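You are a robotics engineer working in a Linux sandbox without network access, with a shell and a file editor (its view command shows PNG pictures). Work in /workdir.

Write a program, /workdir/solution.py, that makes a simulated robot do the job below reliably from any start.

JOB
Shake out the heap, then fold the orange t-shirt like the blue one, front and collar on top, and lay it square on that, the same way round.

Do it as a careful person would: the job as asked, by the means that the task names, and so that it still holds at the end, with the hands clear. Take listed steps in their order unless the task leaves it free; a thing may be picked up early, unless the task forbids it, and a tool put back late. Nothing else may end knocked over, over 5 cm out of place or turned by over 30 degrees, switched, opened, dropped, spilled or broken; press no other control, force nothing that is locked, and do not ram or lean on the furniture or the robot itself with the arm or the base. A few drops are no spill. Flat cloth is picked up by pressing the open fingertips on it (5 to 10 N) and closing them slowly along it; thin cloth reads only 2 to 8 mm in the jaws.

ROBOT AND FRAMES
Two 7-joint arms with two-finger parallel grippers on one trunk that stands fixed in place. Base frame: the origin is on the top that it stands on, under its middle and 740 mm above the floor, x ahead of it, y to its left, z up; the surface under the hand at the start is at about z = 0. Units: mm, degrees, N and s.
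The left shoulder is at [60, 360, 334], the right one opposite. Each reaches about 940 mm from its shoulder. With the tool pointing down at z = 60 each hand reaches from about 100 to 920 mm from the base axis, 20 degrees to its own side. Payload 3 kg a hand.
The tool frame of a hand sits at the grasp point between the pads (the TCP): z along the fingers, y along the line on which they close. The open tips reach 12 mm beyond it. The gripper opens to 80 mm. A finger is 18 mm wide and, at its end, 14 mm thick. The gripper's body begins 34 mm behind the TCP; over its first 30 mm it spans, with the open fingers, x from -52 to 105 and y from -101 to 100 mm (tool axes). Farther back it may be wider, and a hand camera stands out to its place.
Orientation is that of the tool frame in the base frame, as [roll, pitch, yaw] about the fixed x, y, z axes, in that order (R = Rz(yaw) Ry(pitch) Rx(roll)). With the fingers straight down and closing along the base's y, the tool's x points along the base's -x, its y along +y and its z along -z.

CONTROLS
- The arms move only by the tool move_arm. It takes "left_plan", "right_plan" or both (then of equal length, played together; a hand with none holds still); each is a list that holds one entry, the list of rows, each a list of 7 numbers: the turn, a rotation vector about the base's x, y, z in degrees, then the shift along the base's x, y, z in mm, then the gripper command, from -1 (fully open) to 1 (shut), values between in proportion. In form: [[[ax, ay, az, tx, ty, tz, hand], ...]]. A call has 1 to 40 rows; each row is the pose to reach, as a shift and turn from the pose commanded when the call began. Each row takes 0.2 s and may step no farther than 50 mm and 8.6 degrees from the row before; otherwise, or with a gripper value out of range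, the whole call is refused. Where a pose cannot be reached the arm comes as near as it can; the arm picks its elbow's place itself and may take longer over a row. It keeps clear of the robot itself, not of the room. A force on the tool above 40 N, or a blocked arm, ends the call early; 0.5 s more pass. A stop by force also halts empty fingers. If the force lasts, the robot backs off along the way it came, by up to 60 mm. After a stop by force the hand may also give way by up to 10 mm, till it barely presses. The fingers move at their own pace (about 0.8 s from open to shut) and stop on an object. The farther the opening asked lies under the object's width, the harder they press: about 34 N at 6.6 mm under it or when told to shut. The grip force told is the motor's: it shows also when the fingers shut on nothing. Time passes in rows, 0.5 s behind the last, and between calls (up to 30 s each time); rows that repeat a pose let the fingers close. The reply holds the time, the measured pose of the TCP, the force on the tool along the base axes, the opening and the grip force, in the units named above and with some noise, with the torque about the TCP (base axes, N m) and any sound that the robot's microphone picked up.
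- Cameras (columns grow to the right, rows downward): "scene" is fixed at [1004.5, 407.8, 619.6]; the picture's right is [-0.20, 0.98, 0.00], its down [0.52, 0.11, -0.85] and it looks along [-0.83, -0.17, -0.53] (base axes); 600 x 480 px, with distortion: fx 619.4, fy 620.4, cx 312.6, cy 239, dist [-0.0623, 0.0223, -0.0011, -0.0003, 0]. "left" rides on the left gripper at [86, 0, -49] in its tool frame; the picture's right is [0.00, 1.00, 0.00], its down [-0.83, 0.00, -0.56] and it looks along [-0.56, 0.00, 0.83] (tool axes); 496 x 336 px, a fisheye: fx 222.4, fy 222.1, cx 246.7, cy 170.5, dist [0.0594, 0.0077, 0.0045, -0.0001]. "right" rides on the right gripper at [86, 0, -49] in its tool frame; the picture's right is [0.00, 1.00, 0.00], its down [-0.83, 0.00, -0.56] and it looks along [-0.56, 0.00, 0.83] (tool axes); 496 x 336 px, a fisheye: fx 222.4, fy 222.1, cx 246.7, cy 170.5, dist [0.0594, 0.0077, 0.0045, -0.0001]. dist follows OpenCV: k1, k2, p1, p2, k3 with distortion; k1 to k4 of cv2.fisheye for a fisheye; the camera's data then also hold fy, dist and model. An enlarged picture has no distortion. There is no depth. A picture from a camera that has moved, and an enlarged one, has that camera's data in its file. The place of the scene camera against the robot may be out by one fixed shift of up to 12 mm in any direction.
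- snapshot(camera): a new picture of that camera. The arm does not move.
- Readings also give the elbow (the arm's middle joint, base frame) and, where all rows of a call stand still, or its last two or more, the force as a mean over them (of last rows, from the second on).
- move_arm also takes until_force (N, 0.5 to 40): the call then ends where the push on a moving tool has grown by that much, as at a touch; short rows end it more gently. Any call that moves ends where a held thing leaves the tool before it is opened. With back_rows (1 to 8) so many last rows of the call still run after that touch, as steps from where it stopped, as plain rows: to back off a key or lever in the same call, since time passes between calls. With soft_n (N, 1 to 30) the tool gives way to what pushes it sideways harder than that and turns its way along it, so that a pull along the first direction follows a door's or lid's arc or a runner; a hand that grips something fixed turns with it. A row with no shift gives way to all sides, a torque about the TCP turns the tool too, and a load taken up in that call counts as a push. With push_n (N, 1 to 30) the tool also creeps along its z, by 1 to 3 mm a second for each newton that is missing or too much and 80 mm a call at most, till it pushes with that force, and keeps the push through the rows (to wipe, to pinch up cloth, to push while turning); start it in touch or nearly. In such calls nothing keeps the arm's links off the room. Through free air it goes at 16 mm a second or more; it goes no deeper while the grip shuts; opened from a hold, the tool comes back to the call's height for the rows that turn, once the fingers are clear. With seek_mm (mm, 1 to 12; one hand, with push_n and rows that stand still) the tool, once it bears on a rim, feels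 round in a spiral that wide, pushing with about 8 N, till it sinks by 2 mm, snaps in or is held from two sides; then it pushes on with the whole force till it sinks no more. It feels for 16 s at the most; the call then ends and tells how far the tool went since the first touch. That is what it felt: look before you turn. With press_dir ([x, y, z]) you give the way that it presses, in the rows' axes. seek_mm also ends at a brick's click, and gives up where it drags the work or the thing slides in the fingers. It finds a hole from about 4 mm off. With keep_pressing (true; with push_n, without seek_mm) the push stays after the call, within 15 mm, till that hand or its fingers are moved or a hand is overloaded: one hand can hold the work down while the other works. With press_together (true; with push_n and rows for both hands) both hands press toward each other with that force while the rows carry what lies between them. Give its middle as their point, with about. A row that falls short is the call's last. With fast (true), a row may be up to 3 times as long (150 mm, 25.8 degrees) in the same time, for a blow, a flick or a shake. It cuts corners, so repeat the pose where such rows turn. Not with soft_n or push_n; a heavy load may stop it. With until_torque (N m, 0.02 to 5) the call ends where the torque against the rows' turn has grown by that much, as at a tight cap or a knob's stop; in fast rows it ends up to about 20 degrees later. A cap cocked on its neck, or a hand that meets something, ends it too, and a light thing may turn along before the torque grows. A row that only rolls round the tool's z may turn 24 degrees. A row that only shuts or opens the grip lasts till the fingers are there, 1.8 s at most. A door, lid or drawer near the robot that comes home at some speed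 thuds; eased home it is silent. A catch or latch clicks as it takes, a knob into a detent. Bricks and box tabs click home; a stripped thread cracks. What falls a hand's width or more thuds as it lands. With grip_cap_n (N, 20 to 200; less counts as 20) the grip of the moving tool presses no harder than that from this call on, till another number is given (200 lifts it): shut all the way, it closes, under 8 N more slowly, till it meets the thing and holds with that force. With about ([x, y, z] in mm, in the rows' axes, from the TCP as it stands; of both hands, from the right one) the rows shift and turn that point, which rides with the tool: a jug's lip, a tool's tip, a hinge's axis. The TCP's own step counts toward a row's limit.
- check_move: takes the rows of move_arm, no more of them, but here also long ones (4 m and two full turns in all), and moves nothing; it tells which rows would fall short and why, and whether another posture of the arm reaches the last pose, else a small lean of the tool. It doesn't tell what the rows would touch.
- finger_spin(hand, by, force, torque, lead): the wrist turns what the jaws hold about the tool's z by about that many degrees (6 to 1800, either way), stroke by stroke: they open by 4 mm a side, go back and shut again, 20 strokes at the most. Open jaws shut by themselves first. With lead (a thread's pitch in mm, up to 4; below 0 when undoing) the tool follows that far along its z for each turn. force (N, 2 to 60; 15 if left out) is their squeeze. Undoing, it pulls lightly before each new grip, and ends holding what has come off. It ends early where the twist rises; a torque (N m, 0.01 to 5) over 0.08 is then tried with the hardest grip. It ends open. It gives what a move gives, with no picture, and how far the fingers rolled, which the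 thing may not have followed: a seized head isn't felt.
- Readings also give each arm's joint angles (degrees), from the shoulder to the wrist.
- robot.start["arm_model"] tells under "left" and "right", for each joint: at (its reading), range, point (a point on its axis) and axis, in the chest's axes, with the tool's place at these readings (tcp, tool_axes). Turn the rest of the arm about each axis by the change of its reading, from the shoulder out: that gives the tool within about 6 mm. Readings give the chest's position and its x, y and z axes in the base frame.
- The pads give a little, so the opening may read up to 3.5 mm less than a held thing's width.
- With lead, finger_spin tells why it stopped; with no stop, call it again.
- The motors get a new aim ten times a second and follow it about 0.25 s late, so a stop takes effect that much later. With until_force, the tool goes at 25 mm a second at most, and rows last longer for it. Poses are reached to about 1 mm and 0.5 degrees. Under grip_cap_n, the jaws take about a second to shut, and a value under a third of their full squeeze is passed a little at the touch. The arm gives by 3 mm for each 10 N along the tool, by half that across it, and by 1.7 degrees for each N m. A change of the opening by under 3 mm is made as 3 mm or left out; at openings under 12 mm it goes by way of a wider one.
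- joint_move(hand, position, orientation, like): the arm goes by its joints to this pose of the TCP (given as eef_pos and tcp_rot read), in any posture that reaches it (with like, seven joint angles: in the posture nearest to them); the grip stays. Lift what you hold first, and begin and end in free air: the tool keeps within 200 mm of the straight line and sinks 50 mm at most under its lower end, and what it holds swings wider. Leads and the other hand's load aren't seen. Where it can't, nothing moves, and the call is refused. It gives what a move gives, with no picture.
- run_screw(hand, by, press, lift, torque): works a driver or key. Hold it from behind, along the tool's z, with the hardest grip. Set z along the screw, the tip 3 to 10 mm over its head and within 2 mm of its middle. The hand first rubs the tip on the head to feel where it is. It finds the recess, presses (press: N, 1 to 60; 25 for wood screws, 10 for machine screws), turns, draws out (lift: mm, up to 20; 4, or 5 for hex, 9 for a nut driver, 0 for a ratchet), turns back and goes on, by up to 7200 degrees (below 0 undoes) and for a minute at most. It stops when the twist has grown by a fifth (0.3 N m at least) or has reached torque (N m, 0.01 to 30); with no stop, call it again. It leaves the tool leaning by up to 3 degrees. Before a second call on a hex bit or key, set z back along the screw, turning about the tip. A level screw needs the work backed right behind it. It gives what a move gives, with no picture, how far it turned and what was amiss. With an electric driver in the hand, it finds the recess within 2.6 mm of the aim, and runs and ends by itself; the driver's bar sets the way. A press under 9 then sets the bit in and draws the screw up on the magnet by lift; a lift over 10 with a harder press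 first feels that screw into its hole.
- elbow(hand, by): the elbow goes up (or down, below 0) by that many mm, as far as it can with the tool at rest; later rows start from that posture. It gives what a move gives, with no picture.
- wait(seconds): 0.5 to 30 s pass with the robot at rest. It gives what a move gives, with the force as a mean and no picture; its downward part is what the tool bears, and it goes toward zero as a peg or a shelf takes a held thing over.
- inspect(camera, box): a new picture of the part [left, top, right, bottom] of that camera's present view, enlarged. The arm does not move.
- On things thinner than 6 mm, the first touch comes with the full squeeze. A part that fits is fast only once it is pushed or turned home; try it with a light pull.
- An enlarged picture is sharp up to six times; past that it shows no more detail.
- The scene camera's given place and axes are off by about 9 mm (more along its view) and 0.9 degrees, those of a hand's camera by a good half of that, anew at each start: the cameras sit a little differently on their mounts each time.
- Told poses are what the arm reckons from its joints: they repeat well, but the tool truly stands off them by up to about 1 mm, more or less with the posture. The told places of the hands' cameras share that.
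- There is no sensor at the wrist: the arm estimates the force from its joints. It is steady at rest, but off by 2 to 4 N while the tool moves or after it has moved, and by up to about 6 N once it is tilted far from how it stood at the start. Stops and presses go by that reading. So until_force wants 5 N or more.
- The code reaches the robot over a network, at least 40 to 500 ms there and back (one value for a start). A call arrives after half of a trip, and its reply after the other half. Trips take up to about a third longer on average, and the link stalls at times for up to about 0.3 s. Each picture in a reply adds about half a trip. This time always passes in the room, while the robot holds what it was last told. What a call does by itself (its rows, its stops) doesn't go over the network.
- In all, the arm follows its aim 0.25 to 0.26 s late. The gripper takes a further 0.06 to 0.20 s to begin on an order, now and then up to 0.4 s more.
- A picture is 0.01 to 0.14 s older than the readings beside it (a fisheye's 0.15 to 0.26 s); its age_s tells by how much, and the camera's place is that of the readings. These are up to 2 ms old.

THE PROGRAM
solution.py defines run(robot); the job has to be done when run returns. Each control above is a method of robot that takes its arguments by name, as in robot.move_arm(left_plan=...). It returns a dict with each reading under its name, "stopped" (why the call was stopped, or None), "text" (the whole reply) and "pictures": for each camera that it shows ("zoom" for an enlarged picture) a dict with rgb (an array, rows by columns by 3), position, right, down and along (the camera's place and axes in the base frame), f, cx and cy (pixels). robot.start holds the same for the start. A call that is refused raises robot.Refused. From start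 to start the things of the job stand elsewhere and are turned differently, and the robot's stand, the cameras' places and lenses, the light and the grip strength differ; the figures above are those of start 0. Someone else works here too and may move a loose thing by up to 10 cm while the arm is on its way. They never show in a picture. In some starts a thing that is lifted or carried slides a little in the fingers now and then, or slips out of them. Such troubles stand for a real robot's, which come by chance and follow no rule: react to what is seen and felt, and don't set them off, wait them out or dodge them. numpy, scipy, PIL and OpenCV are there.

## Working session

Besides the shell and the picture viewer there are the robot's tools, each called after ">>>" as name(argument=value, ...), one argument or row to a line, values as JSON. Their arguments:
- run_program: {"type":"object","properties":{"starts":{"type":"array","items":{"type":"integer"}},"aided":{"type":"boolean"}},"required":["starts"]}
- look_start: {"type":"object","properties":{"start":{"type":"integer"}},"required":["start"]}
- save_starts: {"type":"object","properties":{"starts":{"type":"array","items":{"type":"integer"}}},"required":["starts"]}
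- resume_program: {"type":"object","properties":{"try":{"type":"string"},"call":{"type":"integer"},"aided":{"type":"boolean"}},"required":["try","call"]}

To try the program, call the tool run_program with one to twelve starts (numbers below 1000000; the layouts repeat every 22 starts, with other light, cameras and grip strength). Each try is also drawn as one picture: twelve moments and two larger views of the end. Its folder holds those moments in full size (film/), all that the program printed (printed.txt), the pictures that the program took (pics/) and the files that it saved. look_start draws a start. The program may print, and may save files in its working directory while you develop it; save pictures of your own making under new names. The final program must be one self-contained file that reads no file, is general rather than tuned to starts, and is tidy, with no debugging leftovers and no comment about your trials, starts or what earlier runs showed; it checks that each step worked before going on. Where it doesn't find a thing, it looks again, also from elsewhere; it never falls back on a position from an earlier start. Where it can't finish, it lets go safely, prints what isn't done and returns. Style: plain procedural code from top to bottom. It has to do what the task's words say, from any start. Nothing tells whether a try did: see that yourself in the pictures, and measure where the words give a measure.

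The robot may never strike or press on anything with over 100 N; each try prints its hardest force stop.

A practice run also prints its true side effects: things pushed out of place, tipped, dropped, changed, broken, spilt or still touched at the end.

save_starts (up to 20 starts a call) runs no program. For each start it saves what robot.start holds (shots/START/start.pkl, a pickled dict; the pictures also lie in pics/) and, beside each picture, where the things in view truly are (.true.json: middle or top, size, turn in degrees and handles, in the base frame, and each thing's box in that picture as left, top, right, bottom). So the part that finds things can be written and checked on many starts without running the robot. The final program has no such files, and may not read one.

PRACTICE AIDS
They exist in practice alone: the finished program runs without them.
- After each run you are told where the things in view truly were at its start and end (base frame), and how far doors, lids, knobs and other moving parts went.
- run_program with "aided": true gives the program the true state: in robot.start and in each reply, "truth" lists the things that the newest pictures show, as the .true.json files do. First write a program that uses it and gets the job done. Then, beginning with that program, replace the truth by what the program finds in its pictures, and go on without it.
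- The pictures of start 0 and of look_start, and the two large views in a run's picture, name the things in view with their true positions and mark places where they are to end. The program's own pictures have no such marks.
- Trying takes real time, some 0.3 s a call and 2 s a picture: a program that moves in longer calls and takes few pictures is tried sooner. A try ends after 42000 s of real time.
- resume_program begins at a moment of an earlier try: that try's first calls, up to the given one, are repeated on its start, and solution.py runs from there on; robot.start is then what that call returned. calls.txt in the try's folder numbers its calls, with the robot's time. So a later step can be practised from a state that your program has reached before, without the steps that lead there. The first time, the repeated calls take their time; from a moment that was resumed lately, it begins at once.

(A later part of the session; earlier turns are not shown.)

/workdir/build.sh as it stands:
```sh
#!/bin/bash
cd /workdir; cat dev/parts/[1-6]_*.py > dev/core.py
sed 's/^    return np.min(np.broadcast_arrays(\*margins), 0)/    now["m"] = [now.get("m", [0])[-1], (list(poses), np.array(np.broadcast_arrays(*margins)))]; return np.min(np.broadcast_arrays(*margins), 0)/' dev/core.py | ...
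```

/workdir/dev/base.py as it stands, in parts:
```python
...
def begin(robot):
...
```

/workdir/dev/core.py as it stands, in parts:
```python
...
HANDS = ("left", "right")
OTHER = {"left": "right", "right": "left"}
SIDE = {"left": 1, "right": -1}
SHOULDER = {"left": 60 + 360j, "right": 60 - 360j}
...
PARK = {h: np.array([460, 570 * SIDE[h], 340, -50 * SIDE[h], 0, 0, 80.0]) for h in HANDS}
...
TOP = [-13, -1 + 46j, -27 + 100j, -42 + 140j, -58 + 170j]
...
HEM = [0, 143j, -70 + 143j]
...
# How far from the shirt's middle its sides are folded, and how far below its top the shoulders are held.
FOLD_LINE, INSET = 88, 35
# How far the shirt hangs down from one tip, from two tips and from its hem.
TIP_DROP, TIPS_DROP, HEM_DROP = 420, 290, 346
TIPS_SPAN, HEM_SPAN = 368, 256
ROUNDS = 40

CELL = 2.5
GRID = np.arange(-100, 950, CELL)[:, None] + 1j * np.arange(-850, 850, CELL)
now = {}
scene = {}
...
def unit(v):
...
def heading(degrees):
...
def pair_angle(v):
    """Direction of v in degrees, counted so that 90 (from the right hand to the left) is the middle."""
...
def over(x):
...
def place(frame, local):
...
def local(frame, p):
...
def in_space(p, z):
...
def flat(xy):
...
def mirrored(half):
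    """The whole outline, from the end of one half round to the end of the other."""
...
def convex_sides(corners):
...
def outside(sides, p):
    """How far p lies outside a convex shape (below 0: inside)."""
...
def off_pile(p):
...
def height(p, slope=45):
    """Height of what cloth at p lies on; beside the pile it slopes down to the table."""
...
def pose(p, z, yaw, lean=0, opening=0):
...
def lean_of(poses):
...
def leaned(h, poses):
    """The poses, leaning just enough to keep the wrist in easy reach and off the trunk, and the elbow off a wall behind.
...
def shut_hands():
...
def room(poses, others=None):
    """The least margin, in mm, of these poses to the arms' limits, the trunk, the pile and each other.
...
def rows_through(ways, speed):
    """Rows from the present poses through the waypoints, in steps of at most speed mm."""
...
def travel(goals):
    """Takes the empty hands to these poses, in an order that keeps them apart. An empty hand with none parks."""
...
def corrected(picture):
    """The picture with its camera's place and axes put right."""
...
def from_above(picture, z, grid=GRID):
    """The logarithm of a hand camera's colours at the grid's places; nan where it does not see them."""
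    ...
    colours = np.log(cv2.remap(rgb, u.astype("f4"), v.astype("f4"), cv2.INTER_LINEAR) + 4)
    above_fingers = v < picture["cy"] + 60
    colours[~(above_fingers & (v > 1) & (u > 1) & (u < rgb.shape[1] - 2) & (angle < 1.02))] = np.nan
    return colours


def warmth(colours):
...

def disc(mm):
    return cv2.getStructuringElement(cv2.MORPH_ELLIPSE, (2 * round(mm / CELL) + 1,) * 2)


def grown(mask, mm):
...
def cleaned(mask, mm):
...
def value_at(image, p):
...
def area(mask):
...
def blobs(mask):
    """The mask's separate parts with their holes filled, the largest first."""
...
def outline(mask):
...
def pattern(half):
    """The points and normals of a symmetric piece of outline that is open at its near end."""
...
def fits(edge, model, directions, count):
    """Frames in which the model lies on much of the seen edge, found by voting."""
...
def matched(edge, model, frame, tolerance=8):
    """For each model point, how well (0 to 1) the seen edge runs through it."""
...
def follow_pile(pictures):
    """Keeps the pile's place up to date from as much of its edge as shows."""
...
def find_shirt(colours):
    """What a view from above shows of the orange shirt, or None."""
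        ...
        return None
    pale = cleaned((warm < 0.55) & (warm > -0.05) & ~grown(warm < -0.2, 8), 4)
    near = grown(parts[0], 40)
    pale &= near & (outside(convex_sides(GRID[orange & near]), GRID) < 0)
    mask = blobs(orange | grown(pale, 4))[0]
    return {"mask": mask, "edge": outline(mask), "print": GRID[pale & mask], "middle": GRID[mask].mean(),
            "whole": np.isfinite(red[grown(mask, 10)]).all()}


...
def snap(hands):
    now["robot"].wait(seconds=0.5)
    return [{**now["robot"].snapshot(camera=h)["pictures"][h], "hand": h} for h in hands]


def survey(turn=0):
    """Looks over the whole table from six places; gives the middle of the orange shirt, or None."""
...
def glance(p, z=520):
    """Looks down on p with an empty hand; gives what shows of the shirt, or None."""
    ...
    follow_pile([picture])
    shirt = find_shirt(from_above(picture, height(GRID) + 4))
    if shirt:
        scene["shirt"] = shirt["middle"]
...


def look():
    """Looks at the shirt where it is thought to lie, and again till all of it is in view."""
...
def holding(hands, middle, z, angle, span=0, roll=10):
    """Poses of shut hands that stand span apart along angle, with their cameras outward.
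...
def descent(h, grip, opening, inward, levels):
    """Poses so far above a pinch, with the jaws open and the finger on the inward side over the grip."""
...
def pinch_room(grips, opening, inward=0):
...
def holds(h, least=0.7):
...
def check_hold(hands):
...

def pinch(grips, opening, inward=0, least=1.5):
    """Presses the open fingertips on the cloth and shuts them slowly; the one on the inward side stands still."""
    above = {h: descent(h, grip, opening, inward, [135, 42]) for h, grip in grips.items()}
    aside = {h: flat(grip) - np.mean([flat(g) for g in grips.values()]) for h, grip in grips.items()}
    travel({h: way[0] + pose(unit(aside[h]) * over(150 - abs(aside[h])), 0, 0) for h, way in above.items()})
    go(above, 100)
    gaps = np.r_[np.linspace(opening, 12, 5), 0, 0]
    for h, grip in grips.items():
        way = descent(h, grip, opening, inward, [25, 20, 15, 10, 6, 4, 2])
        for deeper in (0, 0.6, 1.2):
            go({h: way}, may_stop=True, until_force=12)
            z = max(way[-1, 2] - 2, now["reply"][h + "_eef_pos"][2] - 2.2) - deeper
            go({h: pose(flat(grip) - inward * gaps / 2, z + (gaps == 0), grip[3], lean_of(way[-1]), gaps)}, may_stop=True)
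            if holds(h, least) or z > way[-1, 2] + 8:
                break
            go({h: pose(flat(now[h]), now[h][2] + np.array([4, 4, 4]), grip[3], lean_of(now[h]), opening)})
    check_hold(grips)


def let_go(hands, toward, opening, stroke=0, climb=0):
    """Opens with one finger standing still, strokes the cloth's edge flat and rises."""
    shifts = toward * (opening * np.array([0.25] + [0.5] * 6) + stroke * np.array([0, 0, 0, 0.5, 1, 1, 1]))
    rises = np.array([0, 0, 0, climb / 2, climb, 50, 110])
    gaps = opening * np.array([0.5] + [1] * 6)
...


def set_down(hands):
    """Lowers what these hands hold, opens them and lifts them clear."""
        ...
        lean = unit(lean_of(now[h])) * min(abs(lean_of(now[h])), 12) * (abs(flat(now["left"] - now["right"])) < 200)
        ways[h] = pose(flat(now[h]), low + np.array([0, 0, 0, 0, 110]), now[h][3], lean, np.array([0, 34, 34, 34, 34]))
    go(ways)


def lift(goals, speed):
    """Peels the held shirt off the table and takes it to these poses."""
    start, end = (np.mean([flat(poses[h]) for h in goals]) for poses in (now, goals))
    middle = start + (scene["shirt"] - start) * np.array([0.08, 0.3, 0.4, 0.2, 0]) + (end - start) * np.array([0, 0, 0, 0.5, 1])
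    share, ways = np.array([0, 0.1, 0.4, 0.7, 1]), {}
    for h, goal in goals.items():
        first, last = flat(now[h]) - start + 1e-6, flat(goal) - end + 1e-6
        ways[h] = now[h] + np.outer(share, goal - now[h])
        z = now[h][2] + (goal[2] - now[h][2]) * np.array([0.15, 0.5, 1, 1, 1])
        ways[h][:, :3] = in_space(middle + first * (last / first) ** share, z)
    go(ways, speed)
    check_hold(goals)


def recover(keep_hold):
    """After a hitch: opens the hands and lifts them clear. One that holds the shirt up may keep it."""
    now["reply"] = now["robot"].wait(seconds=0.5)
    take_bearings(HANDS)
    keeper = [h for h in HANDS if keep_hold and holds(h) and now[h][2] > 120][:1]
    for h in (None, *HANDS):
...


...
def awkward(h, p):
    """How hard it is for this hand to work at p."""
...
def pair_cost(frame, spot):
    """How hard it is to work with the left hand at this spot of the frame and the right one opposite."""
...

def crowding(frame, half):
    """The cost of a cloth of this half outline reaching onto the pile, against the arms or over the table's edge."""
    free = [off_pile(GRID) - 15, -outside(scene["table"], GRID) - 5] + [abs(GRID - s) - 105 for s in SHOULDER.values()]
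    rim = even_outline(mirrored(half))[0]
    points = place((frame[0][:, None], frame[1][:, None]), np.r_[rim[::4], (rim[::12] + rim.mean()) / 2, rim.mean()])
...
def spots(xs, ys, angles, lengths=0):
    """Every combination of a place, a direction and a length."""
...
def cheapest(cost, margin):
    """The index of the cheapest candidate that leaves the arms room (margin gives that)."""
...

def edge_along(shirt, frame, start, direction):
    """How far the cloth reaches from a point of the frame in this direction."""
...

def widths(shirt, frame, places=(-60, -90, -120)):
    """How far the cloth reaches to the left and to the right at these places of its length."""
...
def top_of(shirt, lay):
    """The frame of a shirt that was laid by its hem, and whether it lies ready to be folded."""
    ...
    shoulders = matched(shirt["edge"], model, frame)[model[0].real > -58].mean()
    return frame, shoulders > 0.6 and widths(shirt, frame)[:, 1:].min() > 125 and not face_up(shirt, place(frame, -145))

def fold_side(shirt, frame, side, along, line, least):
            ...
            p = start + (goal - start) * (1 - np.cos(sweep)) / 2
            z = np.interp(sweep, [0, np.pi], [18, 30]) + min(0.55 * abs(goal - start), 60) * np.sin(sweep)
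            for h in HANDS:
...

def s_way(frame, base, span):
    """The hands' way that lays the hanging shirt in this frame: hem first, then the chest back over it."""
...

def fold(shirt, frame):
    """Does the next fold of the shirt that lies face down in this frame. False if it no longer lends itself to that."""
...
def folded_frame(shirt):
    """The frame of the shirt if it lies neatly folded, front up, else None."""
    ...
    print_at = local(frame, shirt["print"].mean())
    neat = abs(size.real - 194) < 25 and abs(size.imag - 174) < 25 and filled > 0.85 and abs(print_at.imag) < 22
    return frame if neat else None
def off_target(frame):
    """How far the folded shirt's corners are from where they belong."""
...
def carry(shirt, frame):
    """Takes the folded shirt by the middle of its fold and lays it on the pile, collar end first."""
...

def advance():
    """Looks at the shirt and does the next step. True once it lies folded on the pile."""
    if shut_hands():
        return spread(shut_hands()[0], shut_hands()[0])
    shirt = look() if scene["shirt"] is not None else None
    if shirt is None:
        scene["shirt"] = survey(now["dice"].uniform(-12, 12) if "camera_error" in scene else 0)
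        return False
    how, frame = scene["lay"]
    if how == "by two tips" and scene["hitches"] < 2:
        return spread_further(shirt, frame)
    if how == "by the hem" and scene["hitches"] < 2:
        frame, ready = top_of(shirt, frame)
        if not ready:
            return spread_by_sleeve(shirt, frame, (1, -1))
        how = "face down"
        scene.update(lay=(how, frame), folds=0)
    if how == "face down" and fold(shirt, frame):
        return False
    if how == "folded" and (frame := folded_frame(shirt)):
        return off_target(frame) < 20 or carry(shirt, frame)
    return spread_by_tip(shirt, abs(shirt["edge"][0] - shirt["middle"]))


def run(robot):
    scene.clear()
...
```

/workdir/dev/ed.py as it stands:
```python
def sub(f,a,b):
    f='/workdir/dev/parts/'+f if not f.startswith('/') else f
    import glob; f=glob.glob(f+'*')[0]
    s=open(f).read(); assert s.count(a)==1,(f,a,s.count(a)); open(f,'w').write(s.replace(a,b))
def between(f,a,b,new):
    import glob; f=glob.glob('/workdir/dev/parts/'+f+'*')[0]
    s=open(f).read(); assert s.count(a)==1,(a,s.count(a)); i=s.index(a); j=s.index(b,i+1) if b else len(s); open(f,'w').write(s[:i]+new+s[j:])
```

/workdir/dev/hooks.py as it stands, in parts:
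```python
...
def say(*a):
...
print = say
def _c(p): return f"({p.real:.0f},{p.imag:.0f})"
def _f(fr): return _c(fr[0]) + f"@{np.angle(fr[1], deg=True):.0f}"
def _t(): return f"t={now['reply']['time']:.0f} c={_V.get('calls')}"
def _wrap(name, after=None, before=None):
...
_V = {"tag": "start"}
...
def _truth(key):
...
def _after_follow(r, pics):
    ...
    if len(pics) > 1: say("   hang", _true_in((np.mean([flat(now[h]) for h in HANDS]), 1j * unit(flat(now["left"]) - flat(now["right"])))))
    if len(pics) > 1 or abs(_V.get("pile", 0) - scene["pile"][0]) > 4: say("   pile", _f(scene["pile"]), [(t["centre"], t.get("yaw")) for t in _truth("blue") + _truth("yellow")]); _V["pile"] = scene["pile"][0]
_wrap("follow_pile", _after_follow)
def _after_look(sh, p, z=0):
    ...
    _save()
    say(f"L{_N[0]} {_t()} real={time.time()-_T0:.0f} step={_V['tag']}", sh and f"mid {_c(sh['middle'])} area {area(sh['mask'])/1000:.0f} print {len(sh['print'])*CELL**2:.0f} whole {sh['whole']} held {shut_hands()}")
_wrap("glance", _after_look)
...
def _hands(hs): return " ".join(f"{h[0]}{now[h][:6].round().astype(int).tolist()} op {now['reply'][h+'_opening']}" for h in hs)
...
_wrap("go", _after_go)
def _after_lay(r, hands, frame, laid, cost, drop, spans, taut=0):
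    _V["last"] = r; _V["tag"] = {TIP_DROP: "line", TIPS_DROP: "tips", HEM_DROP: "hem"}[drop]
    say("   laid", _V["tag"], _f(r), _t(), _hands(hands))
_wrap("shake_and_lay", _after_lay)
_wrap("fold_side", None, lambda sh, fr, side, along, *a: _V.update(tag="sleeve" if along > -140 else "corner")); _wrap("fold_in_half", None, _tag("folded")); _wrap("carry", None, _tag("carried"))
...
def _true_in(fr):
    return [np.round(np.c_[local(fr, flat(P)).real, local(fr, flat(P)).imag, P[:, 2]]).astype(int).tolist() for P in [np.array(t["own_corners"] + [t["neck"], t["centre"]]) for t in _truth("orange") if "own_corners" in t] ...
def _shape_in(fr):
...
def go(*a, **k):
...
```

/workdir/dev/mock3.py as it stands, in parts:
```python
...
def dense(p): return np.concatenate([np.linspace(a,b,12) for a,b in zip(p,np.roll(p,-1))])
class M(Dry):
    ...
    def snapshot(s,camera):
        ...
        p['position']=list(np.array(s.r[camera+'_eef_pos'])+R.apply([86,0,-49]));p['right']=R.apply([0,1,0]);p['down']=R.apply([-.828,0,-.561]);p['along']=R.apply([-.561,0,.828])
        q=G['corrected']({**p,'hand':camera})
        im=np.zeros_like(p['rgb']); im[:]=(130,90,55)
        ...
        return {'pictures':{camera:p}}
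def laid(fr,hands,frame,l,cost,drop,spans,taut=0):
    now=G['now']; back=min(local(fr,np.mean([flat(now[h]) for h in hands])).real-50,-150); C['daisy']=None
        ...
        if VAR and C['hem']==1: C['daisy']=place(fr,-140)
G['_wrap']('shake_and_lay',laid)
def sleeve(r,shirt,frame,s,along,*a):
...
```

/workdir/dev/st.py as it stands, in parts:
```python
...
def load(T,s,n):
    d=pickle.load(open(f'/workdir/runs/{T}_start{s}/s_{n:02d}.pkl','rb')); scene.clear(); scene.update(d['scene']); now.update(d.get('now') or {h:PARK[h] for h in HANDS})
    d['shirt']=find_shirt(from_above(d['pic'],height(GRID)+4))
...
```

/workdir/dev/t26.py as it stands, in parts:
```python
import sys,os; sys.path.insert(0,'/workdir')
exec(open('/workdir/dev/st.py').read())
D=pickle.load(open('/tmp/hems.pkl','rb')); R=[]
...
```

```bash
cd /workdir && cat > dev/parts/5_spread.py <<'E'
# ---------------------------------------------------------------- shaking out

def shake_and_lay(hands, frame, laid, cost, drop, span=0, halt=999):
    """Lifts the held shirt, shakes it and lays its free end out flat; the hands keep their hold.

    The cheapest of the candidates is taken and given back: frame is where the free end comes to lie,
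    pointing away from the hands, laid is how far they have room to draw back and drop how high they begin.
    """
    def way(k):
        away, far = frame[1][k, None], laid[k, None]
        back = np.minimum(far, [-20, -65, 25, -20, 5, 110, halt, 999])
        z = (drop + 0 * laid)[k, None] - back + [95, 95, 95, 50, 0, 0, 0, 0]
        z[..., -1] = 45
        spans = span - over(span - HEM_SPAN) * np.array([0, 0, 0, 0, 0, 0.7, 1, 1])
        angle = pair_angle(away * (1j if len(hands) == 2 else -SIDE[hands[0]]))
        return holding(hands, frame[0][k, None] - away * back, z, angle, spans)

    k = cheapest(cost, lambda k: (room(way(k), PARK) + [0, 10, 10, 0, 0, 0, 0, 0]).min(-1))
    ways = way(k)
    scene["lay"] = None, None
    travel({})
    lift({h: p[0] for h, p in ways.items()}, 90)
    go({h: p[[2, 1] * 3 + [0] * 5] for h, p in ways.items()}, 135)
    go({h: p[3:-1] for h, p in ways.items()})
    scene["shirt"] = frame[0][k] - frame[1][k] * min(laid[k], 300) / 2
    check_hold(hands)
    return (frame[0][k], frame[1][k]), laid[k]


def lay_in_line(h):
    """Lays the shirt that hangs from this hand in a line, with its lowest tip toward the other hand."""
    end, away, laid = spots(np.arange(160, 401, 20), SIDE[h] * np.arange(20, 261, 20),
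                            -90 * SIDE[h] + np.arange(-45, 46, 7.5), 270)
    frame = (end + away * laid, away)
    cost = crowding(frame, [100 + 70j, -300 + 70j]) / 2 + 2 * awkward(OTHER[h], place(frame, 66)) + awkward(h, end) / 2
    cost += abs(frame[0] - 280 + 50j * SIDE[h]) / 3
    return shake_and_lay([h], frame, laid, cost, TIP_DROP)[0]


def toward_trunk(lengths, aside):
    """Candidates for a lay with both hands that ends before the trunk: frames, lengths and costs."""
    end, away, laid = spots(np.arange(110, 321, 15), np.arange(-aside, aside + 1, 15), np.arange(-45, 46, 7.5), lengths)
    return (end + away * laid, away), laid, lengths.max() - laid + 0.15 * pair_cost((end, away), 130j)


def lay_by_tips(keeper):
    """Lays out what hangs below the two held tips. The keeper holds on, the other hand lets go."""
    frame, laid, cost = toward_trunk(np.arange(100, 211, 10), 90)
    cost += crowding(frame, [12 + 150j, -90 + 170j, -190 + 170j]) + pair_cost(frame, -30 + 128j)
    span = np.clip(abs(flat(now["left"] - now["right"])), 200, 320)
    lay, _ = shake_and_lay(HANDS, frame, laid, cost, TIPS_DROP, span)
    set_down([OTHER[keeper]])
    scene.update(lay=("by two tips", lay), shirt=place(lay, -70 - 70j * SIDE[keeper]))


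def hem_lays():
    """Candidates for a lay by the hem: frames, lengths, costs and drops. If need be, the chest lies on the pile."""
    frame, laid, cost = toward_trunk(np.arange(HEM_ROOM - 135, HEM_ROOM + 1, 15), 150)
    half = [-55, 8 + 72j, -35 + 195j, -90 + 230j, -170 + 195j, -250 + 145j]
    cost += pair_cost(frame, -45 + 72j)
    cost += sum(np.minimum(*(awkward(h, place(frame, -102 + s)) for h in HANDS)) for s in (160j, -160j))
    beside = crowding(frame, half) + 1.3 * over(30 - off_pile(frame[0]))
    upon = crowding(frame, half, False) + PILE_COST
    for side in (1j, -1j):
        upon += 2 * over(32 + off_pile(place(frame, -35 + 72 * side))) + 2 * over(55 - off_pile(place(frame, -95 + 175 * side)))
    return frame, laid, cost + np.minimum(beside, upon), HEM_DROP + scene["pile_top"] * (upon < beside)


def daisy_ahead(lay):
    """Whether the hands that hold the hem see the daisy on the chest that lies before them."""
    grid = place(lay, np.arange(-185, -70, CELL)[:, None] + 1j * np.arange(-70, 70, CELL))
    return any(area(pale(from_above(corrected(p), height(grid) + 4, grid))) > 400 for p in snap(HANDS))


def lay_by_hem(grips, inward):
    """Takes the hem's corners and lays the shirt out with its collar away from the robot, if that is face down."""
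    pinch(grips, 28, inward)
    lay, laid = shake_and_lay(HANDS, *hem_lays(), HEM_SPAN, 220)
    if daisy_ahead(lay):
        return lay_by_tips(HANDS[int(lay[1].imag > 0)])
    taut = HEM_DROP - 22 - 0.7 * height(place(lay, -35), 5)
    back = min(laid - 12, taut)
    ends = holding(HANDS, place(lay, -np.array([back, laid])), 30, pair_angle(1j * lay[1]), HEM_SPAN)
    for h, (end, last) in ends.items():
        lean = lean_of(leaned(h, last))
        ends[h] = pose(flat(end), 20 + 0.42 * abs(lean), end[3], lean)
    go(ends)
    let_go(HANDS, -lay[1], 24, min(laid - 12 - back, 48))
    scene["lay"] = "by the hem", lay


def best_grip(h, spot, inward):
    """A grip for this spot, across the inward direction if there is room for that, and its margin."""
    grips = holding([h], spot, 0, GRIP_ANGLES)
    spare = pinch_room(grips, 40)
    k = np.argmax(np.minimum(spare, 20) - abs(GRIP_ANGLES - 90) / 30 + 5 * abs((heading(GRIP_ANGLES) / inward).real))
    return {h: grips[h][k]}, spare[k]


def take(hands, spot, inward):
    """Pinches this spot with the first of these hands that has room; gives that hand."""
    for h in hands:
        grip, spare = best_grip(h, spot, inward)
        if spare > 0:
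            pinch(grip, 40)
            return h
    raise RuntimeError("the shirt is out of reach")


def just_inside(shirt, tip):
    """A spot on the cloth just inside this point of its outline, and the direction that leads there."""
    inward = unit(GRID[shirt["mask"] & (abs(GRID - tip) < 45)].mean() - tip)
    return tip + 24 * inward, inward


def outermost(shirt, frame, around, outward, within):
    """The outline's outermost point near this place of the frame."""
    points = local(frame, shirt["edge"][0])
    return shirt["edge"][0][np.argmax((points / outward).real - 100 * over(abs(points - around) - within))]


def best_fit(shirt, model, directions):
    frame = fits(shirt["edge"], model, directions, 1)[0]
    return matched(shirt["edge"], model, frame).mean(), frame


def face_up(shirt, around):
    return np.sum(abs(shirt["print"] - around) < 70) * CELL**2 > 600


def edge_along(shirt, frame, start, direction):
    """How far the cloth reaches from a point of the frame in this direction."""
    steps = np.arange(0, 260.0)
    on_cloth = value_at(shirt["mask"], place(frame, start + direction * steps))
    return steps[on_cloth.argmin()]


def pair_grips(shirt, frame, asides, inset):
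    """Grips for both hands at these places across the frame, just inside the far edge, and their inward direction."""
    left, right = (place(frame, 1j * s - 70 - inset + edge_along(shirt, frame, 1j * s - 70, 1)) for s in asides)
    return holding(HANDS, (left + right) / 2, 0, pair_angle(left - right), abs(left - right)), 1j * unit(left - right)


def flat_hem(shirt, lay):
    """The grips for the hem's corners and their inward direction, if the hem lies flat there; else None."""
    share, frame = best_fit(shirt, pattern(HEM), lay[1] * heading(np.arange(-30, 31, 3)))
    if share < 0.865 or area(shirt["mask"]) < 45000:
        return None
    asides = [side * (np.clip(edge_along(shirt, frame, -24, 1j * side), 125, 160) - 18) for side in (1, -1)]
    return pair_grips(shirt, frame, asides, 32)


def flat_shoulders(shirt, lay):
    """The grips for the shoulders and their inward direction, if they lie flat and face down there; else None."""
    share, frame = best_fit(shirt, pattern(TOP), lay[1] * heading(np.arange(-24, 25, 3)))
    if share < 0.8 or len(shirt["print"]) * CELL**2 > 100 or area(shirt["mask"]) < 55000:
        return None
    return pair_grips(shirt, frame, (125, -125), 32)


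def lay_by_shoulders(grips, inward):
    pinch(grips, 28, inward)
    lay_by_tips("left")


def spread_by_tip(shirt, merit):
    """Lifts the shirt by the point of its outline with the most merit, then takes its lowest tip as well."""
    set_down(shut_hands())
    points, normals = shirt["edge"]
    inside = points - 24 * normals
    unsound = over(outside(scene["table"], points) + 30) + 3 * over(40 - abs(off_pile(inside) - 5))
    unsound += np.minimum(*(awkward(h, inside) for h in HANDS))
    luck = now["dice"].uniform(0, 1 + 40 * scene["hitches"], len(points))
    spot, inward = just_inside(shirt, points[np.argmax(merit - unsound + luck)])
    pass_on(take(sorted(HANDS, key=lambda h: awkward(h, spot) + abs(spot - SHOULDER[h]) / 20), spot, inward))


def pass_on(h):
    """Lays out the shirt that hangs from this hand, and takes its lowest tip with the other."""
    line = lay_in_line(h)
    shirt = glance(line[0])
    if shirt is None:
        raise RuntimeError("the shirt is out of sight")
    lay_by_tips(take([OTHER[h]], *just_inside(shirt, outermost(shirt, line, -80, 1, 220))))


def make_way(h, spot, lay):
    """Draws the held tip aside, without pulling at this spot, till the other hand has room to take that."""
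    here = flat(now[h])
    p = place((here, lay[1]), np.arange(-40, 221, 20)[:, None] + 1j * SIDE[h] * np.arange(0, 241, 20))
    p = np.r_[here, p[(abs(p - spot) < max(abs(here - spot), 200) + 15) & (SIDE[h] * ((p - spot) / lay[1]).imag > 30)]]
    aside = pose(p, 85, now[h][3])
    grips = holding([OTHER[h]], spot, 0, GRIP_ANGLES[::2])[OTHER[h]]
    spare = room({h: aside[:, None, None], OTHER[h]: descent(OTHER[h], grips, 40, 0, [135, 60, 0])}).min(-1).max(-1)
    go({h: aside[np.argmax(np.minimum(spare, 22) - abs(p - here) / 12)]}, 70)


def change_over(shirt, lay, keeper):
    """The free hand takes the far corner on the keeper's side, so that the hold moves on by one edge of the shirt."""
    for may_make_way in (True, False):
        points = shirt["edge"][0]
        merit = (local(lay, points) / (1 + 0.6j * SIDE[keeper])).real - 3 * over(140 - abs(points - flat(now[keeper])))
        spot, inward = just_inside(shirt, points[merit.argmax()])
        if best_grip(OTHER[keeper], spot, inward)[1] > 0:
            return lay_by_tips(take([OTHER[keeper]], spot, inward))
        if may_make_way:
            make_way(keeper, spot, lay)
            shirt = look() or shirt
    return spread_by_tip(shirt, merit)


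def spread_further(shirt, lay):
    """Goes on from a lay by two tips: both hands take the hem or the shoulders if those lie flat, else one takes a corner."""
    for find, lay_out in ((flat_hem, lay_by_hem), (flat_shoulders, lay_by_shoulders)):
        grips = find(shirt, lay)
        if grips and pinch_room(grips[0], 28, grips[1]) > -3:
            return set_down(shut_hands()) if shut_hands() else lay_out(*grips)
    if shut_hands():
        return change_over(shirt, lay, shut_hands()[0])
    return spread_by_tip(shirt, local(lay, shirt["edge"][0]).real)


E
cat > /tmp/e1.py <<'E'
exec(open('/workdir/dev/ed.py').read())
sub('1_','''TIP_DROP, TIPS_DROP, HEM_DROP = 420, 290, 346
TIPS_SPAN, HEM_SPAN = 368, 256
ROUNDS = 40
''','''TIP_DROP, TIPS_DROP, HEM_DROP = 420, 305, 362
# How far apart the hands hold the hem, and how far they like to draw back with it.
HEM_SPAN, HEM_ROOM = 256, 400
# What it costs, in mm of that way, to lay the chest on the pile.
PILE_COST = 70
GRIP_ANGLES = 90 + np.arange(-120, 121, 15)
ROUNDS = 60
''')
sub('1_','FOLD_LINE, INSET = 88, 35','FOLD_LINE, INSET = 89, 35')
sub('3_','''    above_fingers = v < picture["cy"] + 60
    colours[~(above_fingers &''','''    clear_of_fingers = v < picture["cy"] + 58 + picture["shut"] * np.clip(1.3 * (abs(u - picture["cx"]) - 45), 0, 55)
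    colours[~(clear_of_fingers &''')
sub('3_','''"hand": h} for h in hands]''','''"hand": h, "shut": h in shut_hands()} for h in hands]''')
sub('3_','''def disc(mm):''','''def pale(colours):
    warm = cv2.GaussianBlur(warmth(colours), (0, 0), 0.7)
    return cleaned((warm < 0.55) & (warm > -0.05) & ~grown(warm < -0.2, 8), 4)


def disc(mm):''')
sub('3_','''    pale = cleaned((warm < 0.55) & (warm > -0.05) & ~grown(warm < -0.2, 8), 4)
    near = grown(parts[0], 40)
    pale &= near & (outside(convex_sides(GRID[orange & near]), GRID) < 0)
    mask = blobs(orange | grown(pale, 4))[0]
    return {"mask": mask, "edge": outline(mask), "print": GRID[pale & mask]''','''    near = grown(parts[0], 40)
    daisy = pale(colours) & near & (outside(convex_sides(GRID[orange & near]), GRID) < 0)
    mask = blobs(orange | grown(daisy, 4))[0]
    return {"mask": mask, "edge": outline(mask), "print": GRID[daisy & mask]''')
sub('3_','''    shirt = find_shirt(from_above(picture, height(GRID) + 4))
    if shirt:''','''    shirt = find_shirt(from_above(picture, height(p) + 18 if scene["lay"][0] == "folded" else height(GRID) + 4))
    if shirt:''')
# pinch
between('4_','def pinch(grips','def let_go','''def pinch(grips, opening, inward=0, least=1.5):
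    """Presses the open fingertips on the cloth and shuts them slowly; the one on the inward side stands still."""
    above = {h: descent(h, grip, opening, inward, [135, 42]) for h, grip in grips.items()}
    aside = {h: flat(grip) - np.mean([flat(g) for g in grips.values()]) for h, grip in grips.items()}
    if pinch_room(grips, opening, inward) < -8:
        raise RuntimeError("no room for the pinch")
    travel({h: way[0] + pose(unit(aside[h]) * over(150 - abs(aside[h])), 0, 0) for h, way in above.items()})
    go(above, 100)
    gaps = np.r_[np.linspace(opening, 12, 5), 0, 0]
    for h, grip in grips.items():
        on_pile = above[h][1, 2] > 80
        way = descent(h, grip, opening, inward, [25, 20, 15, 10, 6, 4, 2] + [0, -2, -4] * int(on_pile))
        for deeper in (0, 0.6, 1.2):
            go({h: way}, may_stop=True, anyway=True, until_force=9 if on_pile else 12)
            z = max(way[-1, 2] - 2, now["reply"][h + "_eef_pos"][2] - 2.2) - deeper
            go({h: pose(flat(grip) - inward * gaps / 2, z + (gaps == 0), grip[3], lean_of(way[-1]), gaps)}, may_stop=True, anyway=True)
            if holds(h, least) or z > way[6, 2] + 14:
                break
            go({h: pose(flat(now[h]), now[h][2] + np.array([4, 4, 4]), grip[3], lean_of(now[h]), opening)}, anyway=True)
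    check_hold(grips)


''')
sub('4_','''        ways[h] = pose(flat(now[h]), low + np.array([0, 0, 0, 0, 110]), now[h][3], lean, np.array([0, 34, 34, 34, 34]))
    go(ways)
''','''        ways[h] = pose(flat(now[h]), low + np.array([0, 0, 0, 0, 110]), now[h][3], lean, np.array([0, 34, 34, 34, 34]))
    if ways:
        go(ways)
''')
between('4_','def lift(goals','def recover','''def lift(goals, speed):
    """Peels the held shirt off what it lies on and takes it to these poses. It must not drag over the pile."""
    start, end = (np.mean([flat(poses[h]) for h in goals]) for poses in (now, goals))
    along = scene["shirt"] - start
    share, ways = np.array([0, 0.1, 0.4, 0.7, 1]), {}
    for peel in (1.2, 0.8, 0.4, 0) if off_pile(start + along * np.arange(3)).min() < -10 else (0.4, 0):
        middle = start + peel * along * np.array([0.2, 0.75, 1, 0.5, 0]) + (end - start) * np.array([0, 0, 0, 0.5, 1])
        for h, goal in goals.items():
            first, last = flat(now[h]) - start + 1e-6, flat(goal) - end + 1e-6
            ways[h] = now[h] + np.outer(share, goal - now[h])
            z = now[h][2] + (goal[2] - now[h][2]) * np.array([0.15, 0.5, 1, 1, 1])
            ways[h][:, :3] = in_space(middle + first * (last / first) ** share, z)
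        if room(rows_through(ways, speed), now)[1:].min() > -5:
            break
    go(ways, speed)
    check_hold(goals)


''')
sub('4_','''def crowding(frame, half):
    """The cost of a cloth of this half outline reaching onto the pile, against the arms or over the table's edge."""
    free = [off_pile(GRID) - 15, -outside(scene["table"], GRID) - 5] + [abs(GRID - s) - 105 for s in SHOULDER.values()]
''','''def crowding(frame, half, mind_pile=True):
    """The cost of a cloth of this half outline reaching onto the pile, against the arms or over the table's edge."""
    free = [-outside(scene["table"], GRID) - 5] + [abs(GRID - s) - 105 for s in SHOULDER.values()]
    free += [off_pile(GRID) - 15] * mind_pile
''')
# folding
between('6_','def edge_along','def widths','')
sub('6_','''    return frame, shoulders > 0.6 and widths(shirt, frame)[:, 1:].min() > 125 and not face_up(shirt, place(frame, -145))''',
'''    return frame, shoulders > 0.55 and widths(shirt, frame)[:, 1:].min() > 110 and not face_up(shirt, place(frame, -145))''')
sub('6_','''            z = np.interp(sweep, [0, np.pi], [18, 30]) + min''','''            z = np.interp(sweep, [0, np.pi], [height(start, 5) + 18, height(goal) + 30]) + min''')
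between('6_','def s_way','def fold(shirt','''def s_way(frame, base, span, inset):
    """The hands' way that lays the hanging shirt in this frame: hem first, then the chest back over it."""
    along = np.array([52, 52, -46, -114, -142, -112, -42, 12, 44]) + (INSET - inset) * np.r_[np.zeros(6), 0.5, 0.8, 1]
    z = np.array([405, 365, 295, 210, 165, 180, 160, 108, LAST_Z]) + (INSET - inset) * np.r_[np.ones(6), 0.7, 0.4, 0]
    origin, direction = np.asarray(frame[0])[..., None], np.asarray(frame[1])[..., None]
    spans = np.maximum(span + np.array([0, 0, 0, 0, 0, 3, 6, 10, 10]), 124)
    return holding(HANDS, origin + direction * along, z + base, pair_angle(direction / 1j), spans, 15)


def free_spot(span, inset):
    """A frame on the bare table where the folded shirt can be laid and be fetched by one hand."""
    spot, direction, _ = spots(np.arange(200, 601, 20), np.arange(-400, 401, 20), 180 + np.arange(-45, 46, 15))
    carrier = min(HANDS, key=lambda h: abs(scene["pile"][0] - SHOULDER[h]))
    frame = (spot, direction)
    cost = crowding(frame, [130 + 110j, -130 + 110j]) + 2 * awkward(carrier, place(frame, -60))
    cost += sum(pair_cost((spot, -direction), t + 72j) for t in (140, -110)) + abs(direction - scene["pile"][1]) * 20
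    k = cheapest(cost, lambda k: room(s_way((spot[k], direction[k]), 0, span, inset)).min(-1))
    return spot[k], direction[k]


def fold_in_half(shirt, frame):
    """Lifts the shirt by its shoulders and lays it folded on the pile, or beside it if both hands cannot get there."""
    asides = np.array([1, -1]) * (np.clip(widths(shirt, frame, (-50, -65)).mean(1), 78, 98) - 15)
    for inset in INSET + np.arange(0, 41, 10):
        grips, inward = pair_grips(shirt, frame, asides, inset)
        if pinch_room(grips, 28, inward) > -5:
            break
    span = abs(flat(grips["left"] - grips["right"]))
    spot = None if room(s_way(scene["pile"], scene["pile_top"], span, inset)).min() > 2 else free_spot(span, inset)
    base = 0 if spot else scene["pile_top"]
    pinch(grips, 28, inward)
    scene["lay"] = None, None
    lift({h: way[0] for h, way in s_way(spot or scene["pile"], base, span, inset).items()}, 45)
    follow_pile([corrected(p) for p in snap(HANDS)])
    target = spot or scene["pile"]
    scene["shirt"] = target[0]
    go(s_way(target, base, span, inset))
    check_hold(HANDS)
    let_go(HANDS, target[1], 24, 18 + inset)
    scene["lay"] = "folded", None


''')
sub('1_','PILE_COST = 70\n','PILE_COST = 70\nLAST_Z = 40\n')
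sub('6_','''    neat = abs(size.real - 194) < 25 and abs(size.imag - 174) < 25''','''    neat = abs(size.real - 192) < 22 and abs(size.imag - 172) < 22''')
between('6_','def advance','def run','''def advance():
    """Looks at the shirt and does the next step. True once it lies folded on the pile."""
    how, frame = scene["lay"]
    if how is None and shut_hands():
        return pass_on(shut_hands()[0])
    shirt = look() if scene["shirt"] is not None else None
    if shirt is None:
        set_down(shut_hands())
        scene["shirt"] = survey(now["dice"].uniform(-12, 12) if "camera_error" in scene else 0)
        return False
    if how == "by the hem" and scene["hitches"] < 2:
        top, ready = top_of(shirt, frame)
        if ready:
            how, frame = "face down", top
            scene.update(lay=(how, frame), folds=0)
    if how in ("by two tips", "by the hem") and scene["hitches"] < 2:
        return spread_further(shirt, frame)
    if how == "face down" and fold(shirt, frame):
        return False
    if how == "folded" and (frame := folded_frame(shirt)):
        return off_target(frame) < 20 or carry(shirt, frame)
    return spread_by_tip(shirt, abs(shirt["edge"][0] - shirt["middle"]))


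''')
E
python3 /tmp/e1.py && cat > /tmp/e2.py <<'E'
exec(open('/workdir/dev/ed.py').read())
H='/workdir/dev/hooks.py'
sub(H,'''def _after_lay(r, hands, frame, laid, cost, drop, spans, taut=0):
    _V["last"] = r; _V["tag"] = {TIP_DROP: "line", TIPS_DROP: "tips", HEM_DROP: "hem"}[drop]
    say("   laid", _V["tag"], _f(r), _t(), _hands(hands))
''','''def _after_lay(r, hands, frame, laid, cost, drop, span=0, halt=999):
    _V["last"] = r[0]; _V["tag"] = "hem" if halt < 999 else "line" if len(hands) == 1 else "tips"
    say("   laid", _V["tag"], _f(r[0]), r[1], f"span {span:.0f} off pile {off_pile(r[0][0]):.0f}", _t(), _hands(hands))
def _after_daisy(r, lay):
    _V["d"] = _V.get("d", 0) + 1
    pickle.dump({"pics": _V["snap"], "scene": dict(scene), "frame": lay, "truth": _V.get("truth"), "now": {h: now[h] for h in HANDS}}, open(f"m_{_V['d']}.pkl", "wb"))
    say("   daisy", r, _true_in(lay))
_wrap("snap", lambda r, hs: _V.update(snap=r)); _wrap("daisy_ahead", _after_daisy)
_wrap("make_way", lambda r, h, *a: say("   made way", _hands([h])) or _V.update(tag="way"))
_wrap("flat_hem", lambda r, *a: r and say("   flat hem")); _wrap("flat_shoulders", lambda r, *a: r and say("   flat shoulders"))
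''')
sub(H,'''+ [t["neck"], t["centre"]]) for t''','''+ [t["neck"], t["centre"]]) for t''')
sub(H,'''    say(f"L{_N[0]} {_t()}''','''    if abs(_V.get("blue", 0) - (b := sum(flat(np.array(t["centre"])) for t in _truth("blue")))) > 3 and b: _V["blue"] = b; say("   blue at", _c(b), [t.get("yaw") for t in _truth("blue")])
    say(f"L{_N[0]} {_t()}''')
sub(H,'''    if len(pics) > 1 or abs(_V.get("pile", 0)''','''    if abs(_V.get("pile", 0)''')
sub('/workdir/dev/st.py',"scene.update(d['scene']);","scene.update(d['scene']); d['pic'].setdefault('shut',False);")
M='/workdir/dev/mock3.py'
s=open(M).read(); i=s.index('def laid('); j=s.index("G['_wrap']('shake_and_lay'")
s=s[:i]+'''def laid(r,hands,frame,l,cost,drop,span=0,halt=999):
    fr=r[0]; now=G['now']; back=min(local(fr,np.mean([flat(now[h]) for h in hands])).real-50,-150); C['daisy']=None
    def cut(P): q=local(fr,dense(P)); return place(fr,np.maximum(q.real,back)+1j*q.imag)
    if len(hands)==1: C['poly']=place(fr,np.array([60,10+45j,-290+50j,-290-50j,-55j]))
    elif halt==999:
        C['tips']+=1; kind=SCRIPT[min(C['tips'],len(SCRIPT))-1]
        C['poly']=cut(place(fr,{'apex':mirrored([-10,-10+5j,-150+150j,-260+150j]),'side':np.array([-260+170j,-60+180j,5+150j,0+60j,-10-175j,-260-170j]),'side2':np.array([-260+170j,-60+180j,5+150j,0+60j,-10-175j,-260-170j]).conj(),
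            'hem':mirrored([0,143j,-200+143j,-260+180j]),'top':mirrored(G['TOP']+[-75+185j,-160+185j,-170+146j,-372+143j])}[kind]))
        if kind=='top' and C['hem']: C['daisy']=place(fr,-140)
    else:
        C['hem']+=1; C['fr']=fr
        back=max(-r[1]-10,-365); C['poly']=cut(place(fr,mirrored(G['TOP']+[-75+195j,-160+185j,-170+146j,-372+143j])))
        if VAR and C['hem']==1: C['daisy']=place(fr,-140)
SCRIPT=['apex','side','top','hem','top','side2','hem'] if VAR else ['side2','side','hem']
'''+s[j:]
s=s.replace("q=G['corrected']({**p,'hand':camera})","q=G['corrected']({**p,'hand':camera})")
open(M,'w').write(s)
E
python3 /tmp/e2.py && ./build.sh && cat > dev/t7.py <<'E'
# hem-lay choice per layout
import pickle,sys,numpy as np,time
G={}; exec(open('/workdir/dev/core.py').read(),G); globals().update(G)
SC=pickle.load(open('/workdir/dev/scenes_all.pkl','rb'))
now.update({h:PARK[h].copy() for h in HANDS})
for n in ('lift','go','check_hold','travel'): G[n]=lambda *a,**k: None
K=[]; ch=G['cheapest']
G['cheapest']=lambda c,m: K.append(ch(c,m)) or K[-1]
for L in sorted(SC):
  scene.update({k:v for k,v in SC[L].items()})
  for pc in map(float,sys.argv[1:]):
    G['PILE_COST']=pc; t=time.time()
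    frame,laid,cost,drop=hem_lays()
    try: fr,l=shake_and_lay(HANDS,frame,laid,cost,drop,HEM_SPAN,220); k=K[-1]
    except RuntimeError as e: print(L,e); continue
    print(L,'pile',np.round(scene['pile'][0]),'neck',np.round(fr[0]),round(np.angle(fr[1],deg=True)),'laid',laid[k],'end',np.round(place(fr,-laid[k])),'cost',round(cost[k]),'rank',(cost<cost[k]).sum(),'ON' if drop[k]>HEM_DROP else '','off',off_pile(place(fr,np.array([0,-35+72j,-35-72j,-95+175j,-95-175j]))).round(),f'{time.time()-t:.1f}s')
E
python3 dev/t7.py 0 999
```

```text
1253 dev/core.py
0 pile (534-1j) neck (570+0j) 0 laid 400 end (170+0j) cost 41 rank 0 ON off [-55. -28. -31.  88.  79.] 0.4s
0 pile (534-1j) neck (402-54j) -7 laid 295 end (110-15j) cost 173 rank 39  off [ 37.  50. 114. 155. 232.] 0.2s
1 pile (186-559j) neck (510-243j) -23 laid 400 end (140-90j) cost 96 rank 2  off [363. 426. 285. 514. 172.] 0.2s
1 pile (186-559j) neck (510-243j) -23 laid 400 end (140-90j) cost 96 rank 2  off [363. 426. 285. 514. 172.] 0.2s
2 pile (313-495j) neck (591-140j) -30 laid 400 end (245+60j) cost 9 rank 0  off [362. 418. 282. 495. 165.] 0.2s
2 pile (313-495j) neck (591-140j) -30 laid 400 end (245+60j) cost 9 rank 0  off [362. 418. 282. 495. 165.] 0.2s
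3 pile (393+16j) neck (435+15j) 0 laid 325 end (110+15j) cost 163 rank 1 ON off [-43. -25. -28.  57.  85.] 0.2s
3 pile (393+16j) neck (435+15j) 0 laid 325 end (110+15j) cost 1162 rank 31 ON off [-43. -25. -28.  57.  85.] 0.2s
4 pile (626+109j) neck (672+98j) -7 laid 400 end (275+150j) cost 43 rank 2 ON off [-42. -33. -22.  74.  83.] 0.2s
4 pile (626+109j) neck (498-223j) -45 laid 400 end (215+60j) cost 62 rank 56  off [252. 172. 296.  53. 400.] 0.3s
5 pile (513-10j) neck (552-22j) -7 laid 400 end (155+30j) cost 59 rank 1 ON off [-46. -37. -24.  80.  87.] 0.2s
5 pile (513-10j) neck (388+37j) 7 laid 280 end (110+0j) cost 190 rank 22  off [ 29. 109.  50. 229. 147.] 0.2s
6 pile (512-5j) neck (540+0j) 0 laid 400 end (140+0j) cost 59 rank 1 ON off [-59. -28. -34.  80.  85.] 0.2s
6 pile (512-5j) neck (388-52j) -7 laid 280 end (110-15j) cost 188 rank 27  off [ 32.  57.  96. 159. 213.] 0.2s
7 pile (431+0j) neck (480+0j) 0 laid 370 end (110+0j) cost 125 rank 6 ON off [-46. -29. -21.  82.  80.] 0.2s
7 pile (431+0j) neck (375+0j) 0 laid 265 end (110+0j) cost 600 rank 32  off [-44.  33.  22. 150. 136.] 0.2s
8 pile (543+169j) neck (582+172j) 7 laid 400 end (185+120j) cost 78 rank 0 ON off [-52. -30. -27.  88.  83.] 0.2s
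8 pile (543+169j) neck (438+103j) 15 laid 340 end (110+15j) cost 134 rank 39  off [ 23.  52.  94. 151. 203.] 0.3s
9 pile (420+41j) neck (458+22j) -23 laid 295 end (185+135j) cost 166 rank 26 ON off [-46. -32. -27.  75.  80.] 0.3s
9 pile (420+41j) neck (373+35j) 7 laid 265 end (110+0j) cost 811 rank 40  off [-49.  12.   8. 128. 124.] 0.3s
10 pile (581+296j) neck (690-45j) 0 laid 400 end (290-45j) cost 2 rank 0  off [248. 168. 310.  70. 419.] 0.3s
10 pile (581+296j) neck (690-45j) 0 laid 400 end (290-45j) cost 2 rank 0  off [248. 168. 310.  70. 419.] 0.2s
11 pile (602+98j) neck (642+97j) 7 laid 400 end (245+45j) cost 36 rank 0 ON off [-48. -34. -24.  84.  87.] 0.2s
11 pile (602+98j) neck (480-183j) -23 laid 400 end (110-30j) cost 90 rank 86  off [202. 142. 281.  61. 396.] 0.3s
12 pile (415+56j) neck (462+61j) 7 laid 355 end (110+15j) cost 135 rank 0 ON off [-45. -30. -23.  79.  80.] 0.2s
12 pile (415+56j) neck (373+35j) 7 laid 265 end (110+0j) cost 835 rank 58  off [-51.  15.  25. 131. 140.] 0.3s
14 pile (488-22j) neck (537-37j) -7 laid 400 end (140+15j) cost 75 rank 1 ON off [-35. -31. -21.  61.  83.] 0.3s
14 pile (488-22j) neck (373-35j) -7 laid 265 end (110+0j) cost 223 rank 105  off [ 14.  61.  74. 173. 193.] 0.3s
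15 pile (463+74j) neck (507+97j) 7 laid 400 end (110+45j) cost 115 rank 7 ON off [-45. -11. -31. 109.  63.] 0.2s
15 pile (463+74j) neck (373+65j) 7 laid 265 end (110+30j) cost 309 rank 77  off [-10.  49.  49. 168. 157.] 0.3s
17 pile (365-537j) neck (591-155j) -30 laid 400 end (245+45j) cost 10 rank 1  off [346. 405. 267. 487. 162.] 0.2s
17 pile (365-537j) neck (591-155j) -30 laid 400 end (245+45j) cost 10 rank 1  off [346. 405. 267. 487. 162.] 0.2s
19 pile (525-6j) neck (570+0j) 0 laid 400 end (170+0j) cost 50 rank 1 ON off [-49. -23. -32.  81.  71.] 0.2s
19 pile (525-6j) neck (402-39j) -7 laid 295 end (110+0j) cost 179 rank 33  off [ 25.  55.  90. 165. 209.] 0.2s
```

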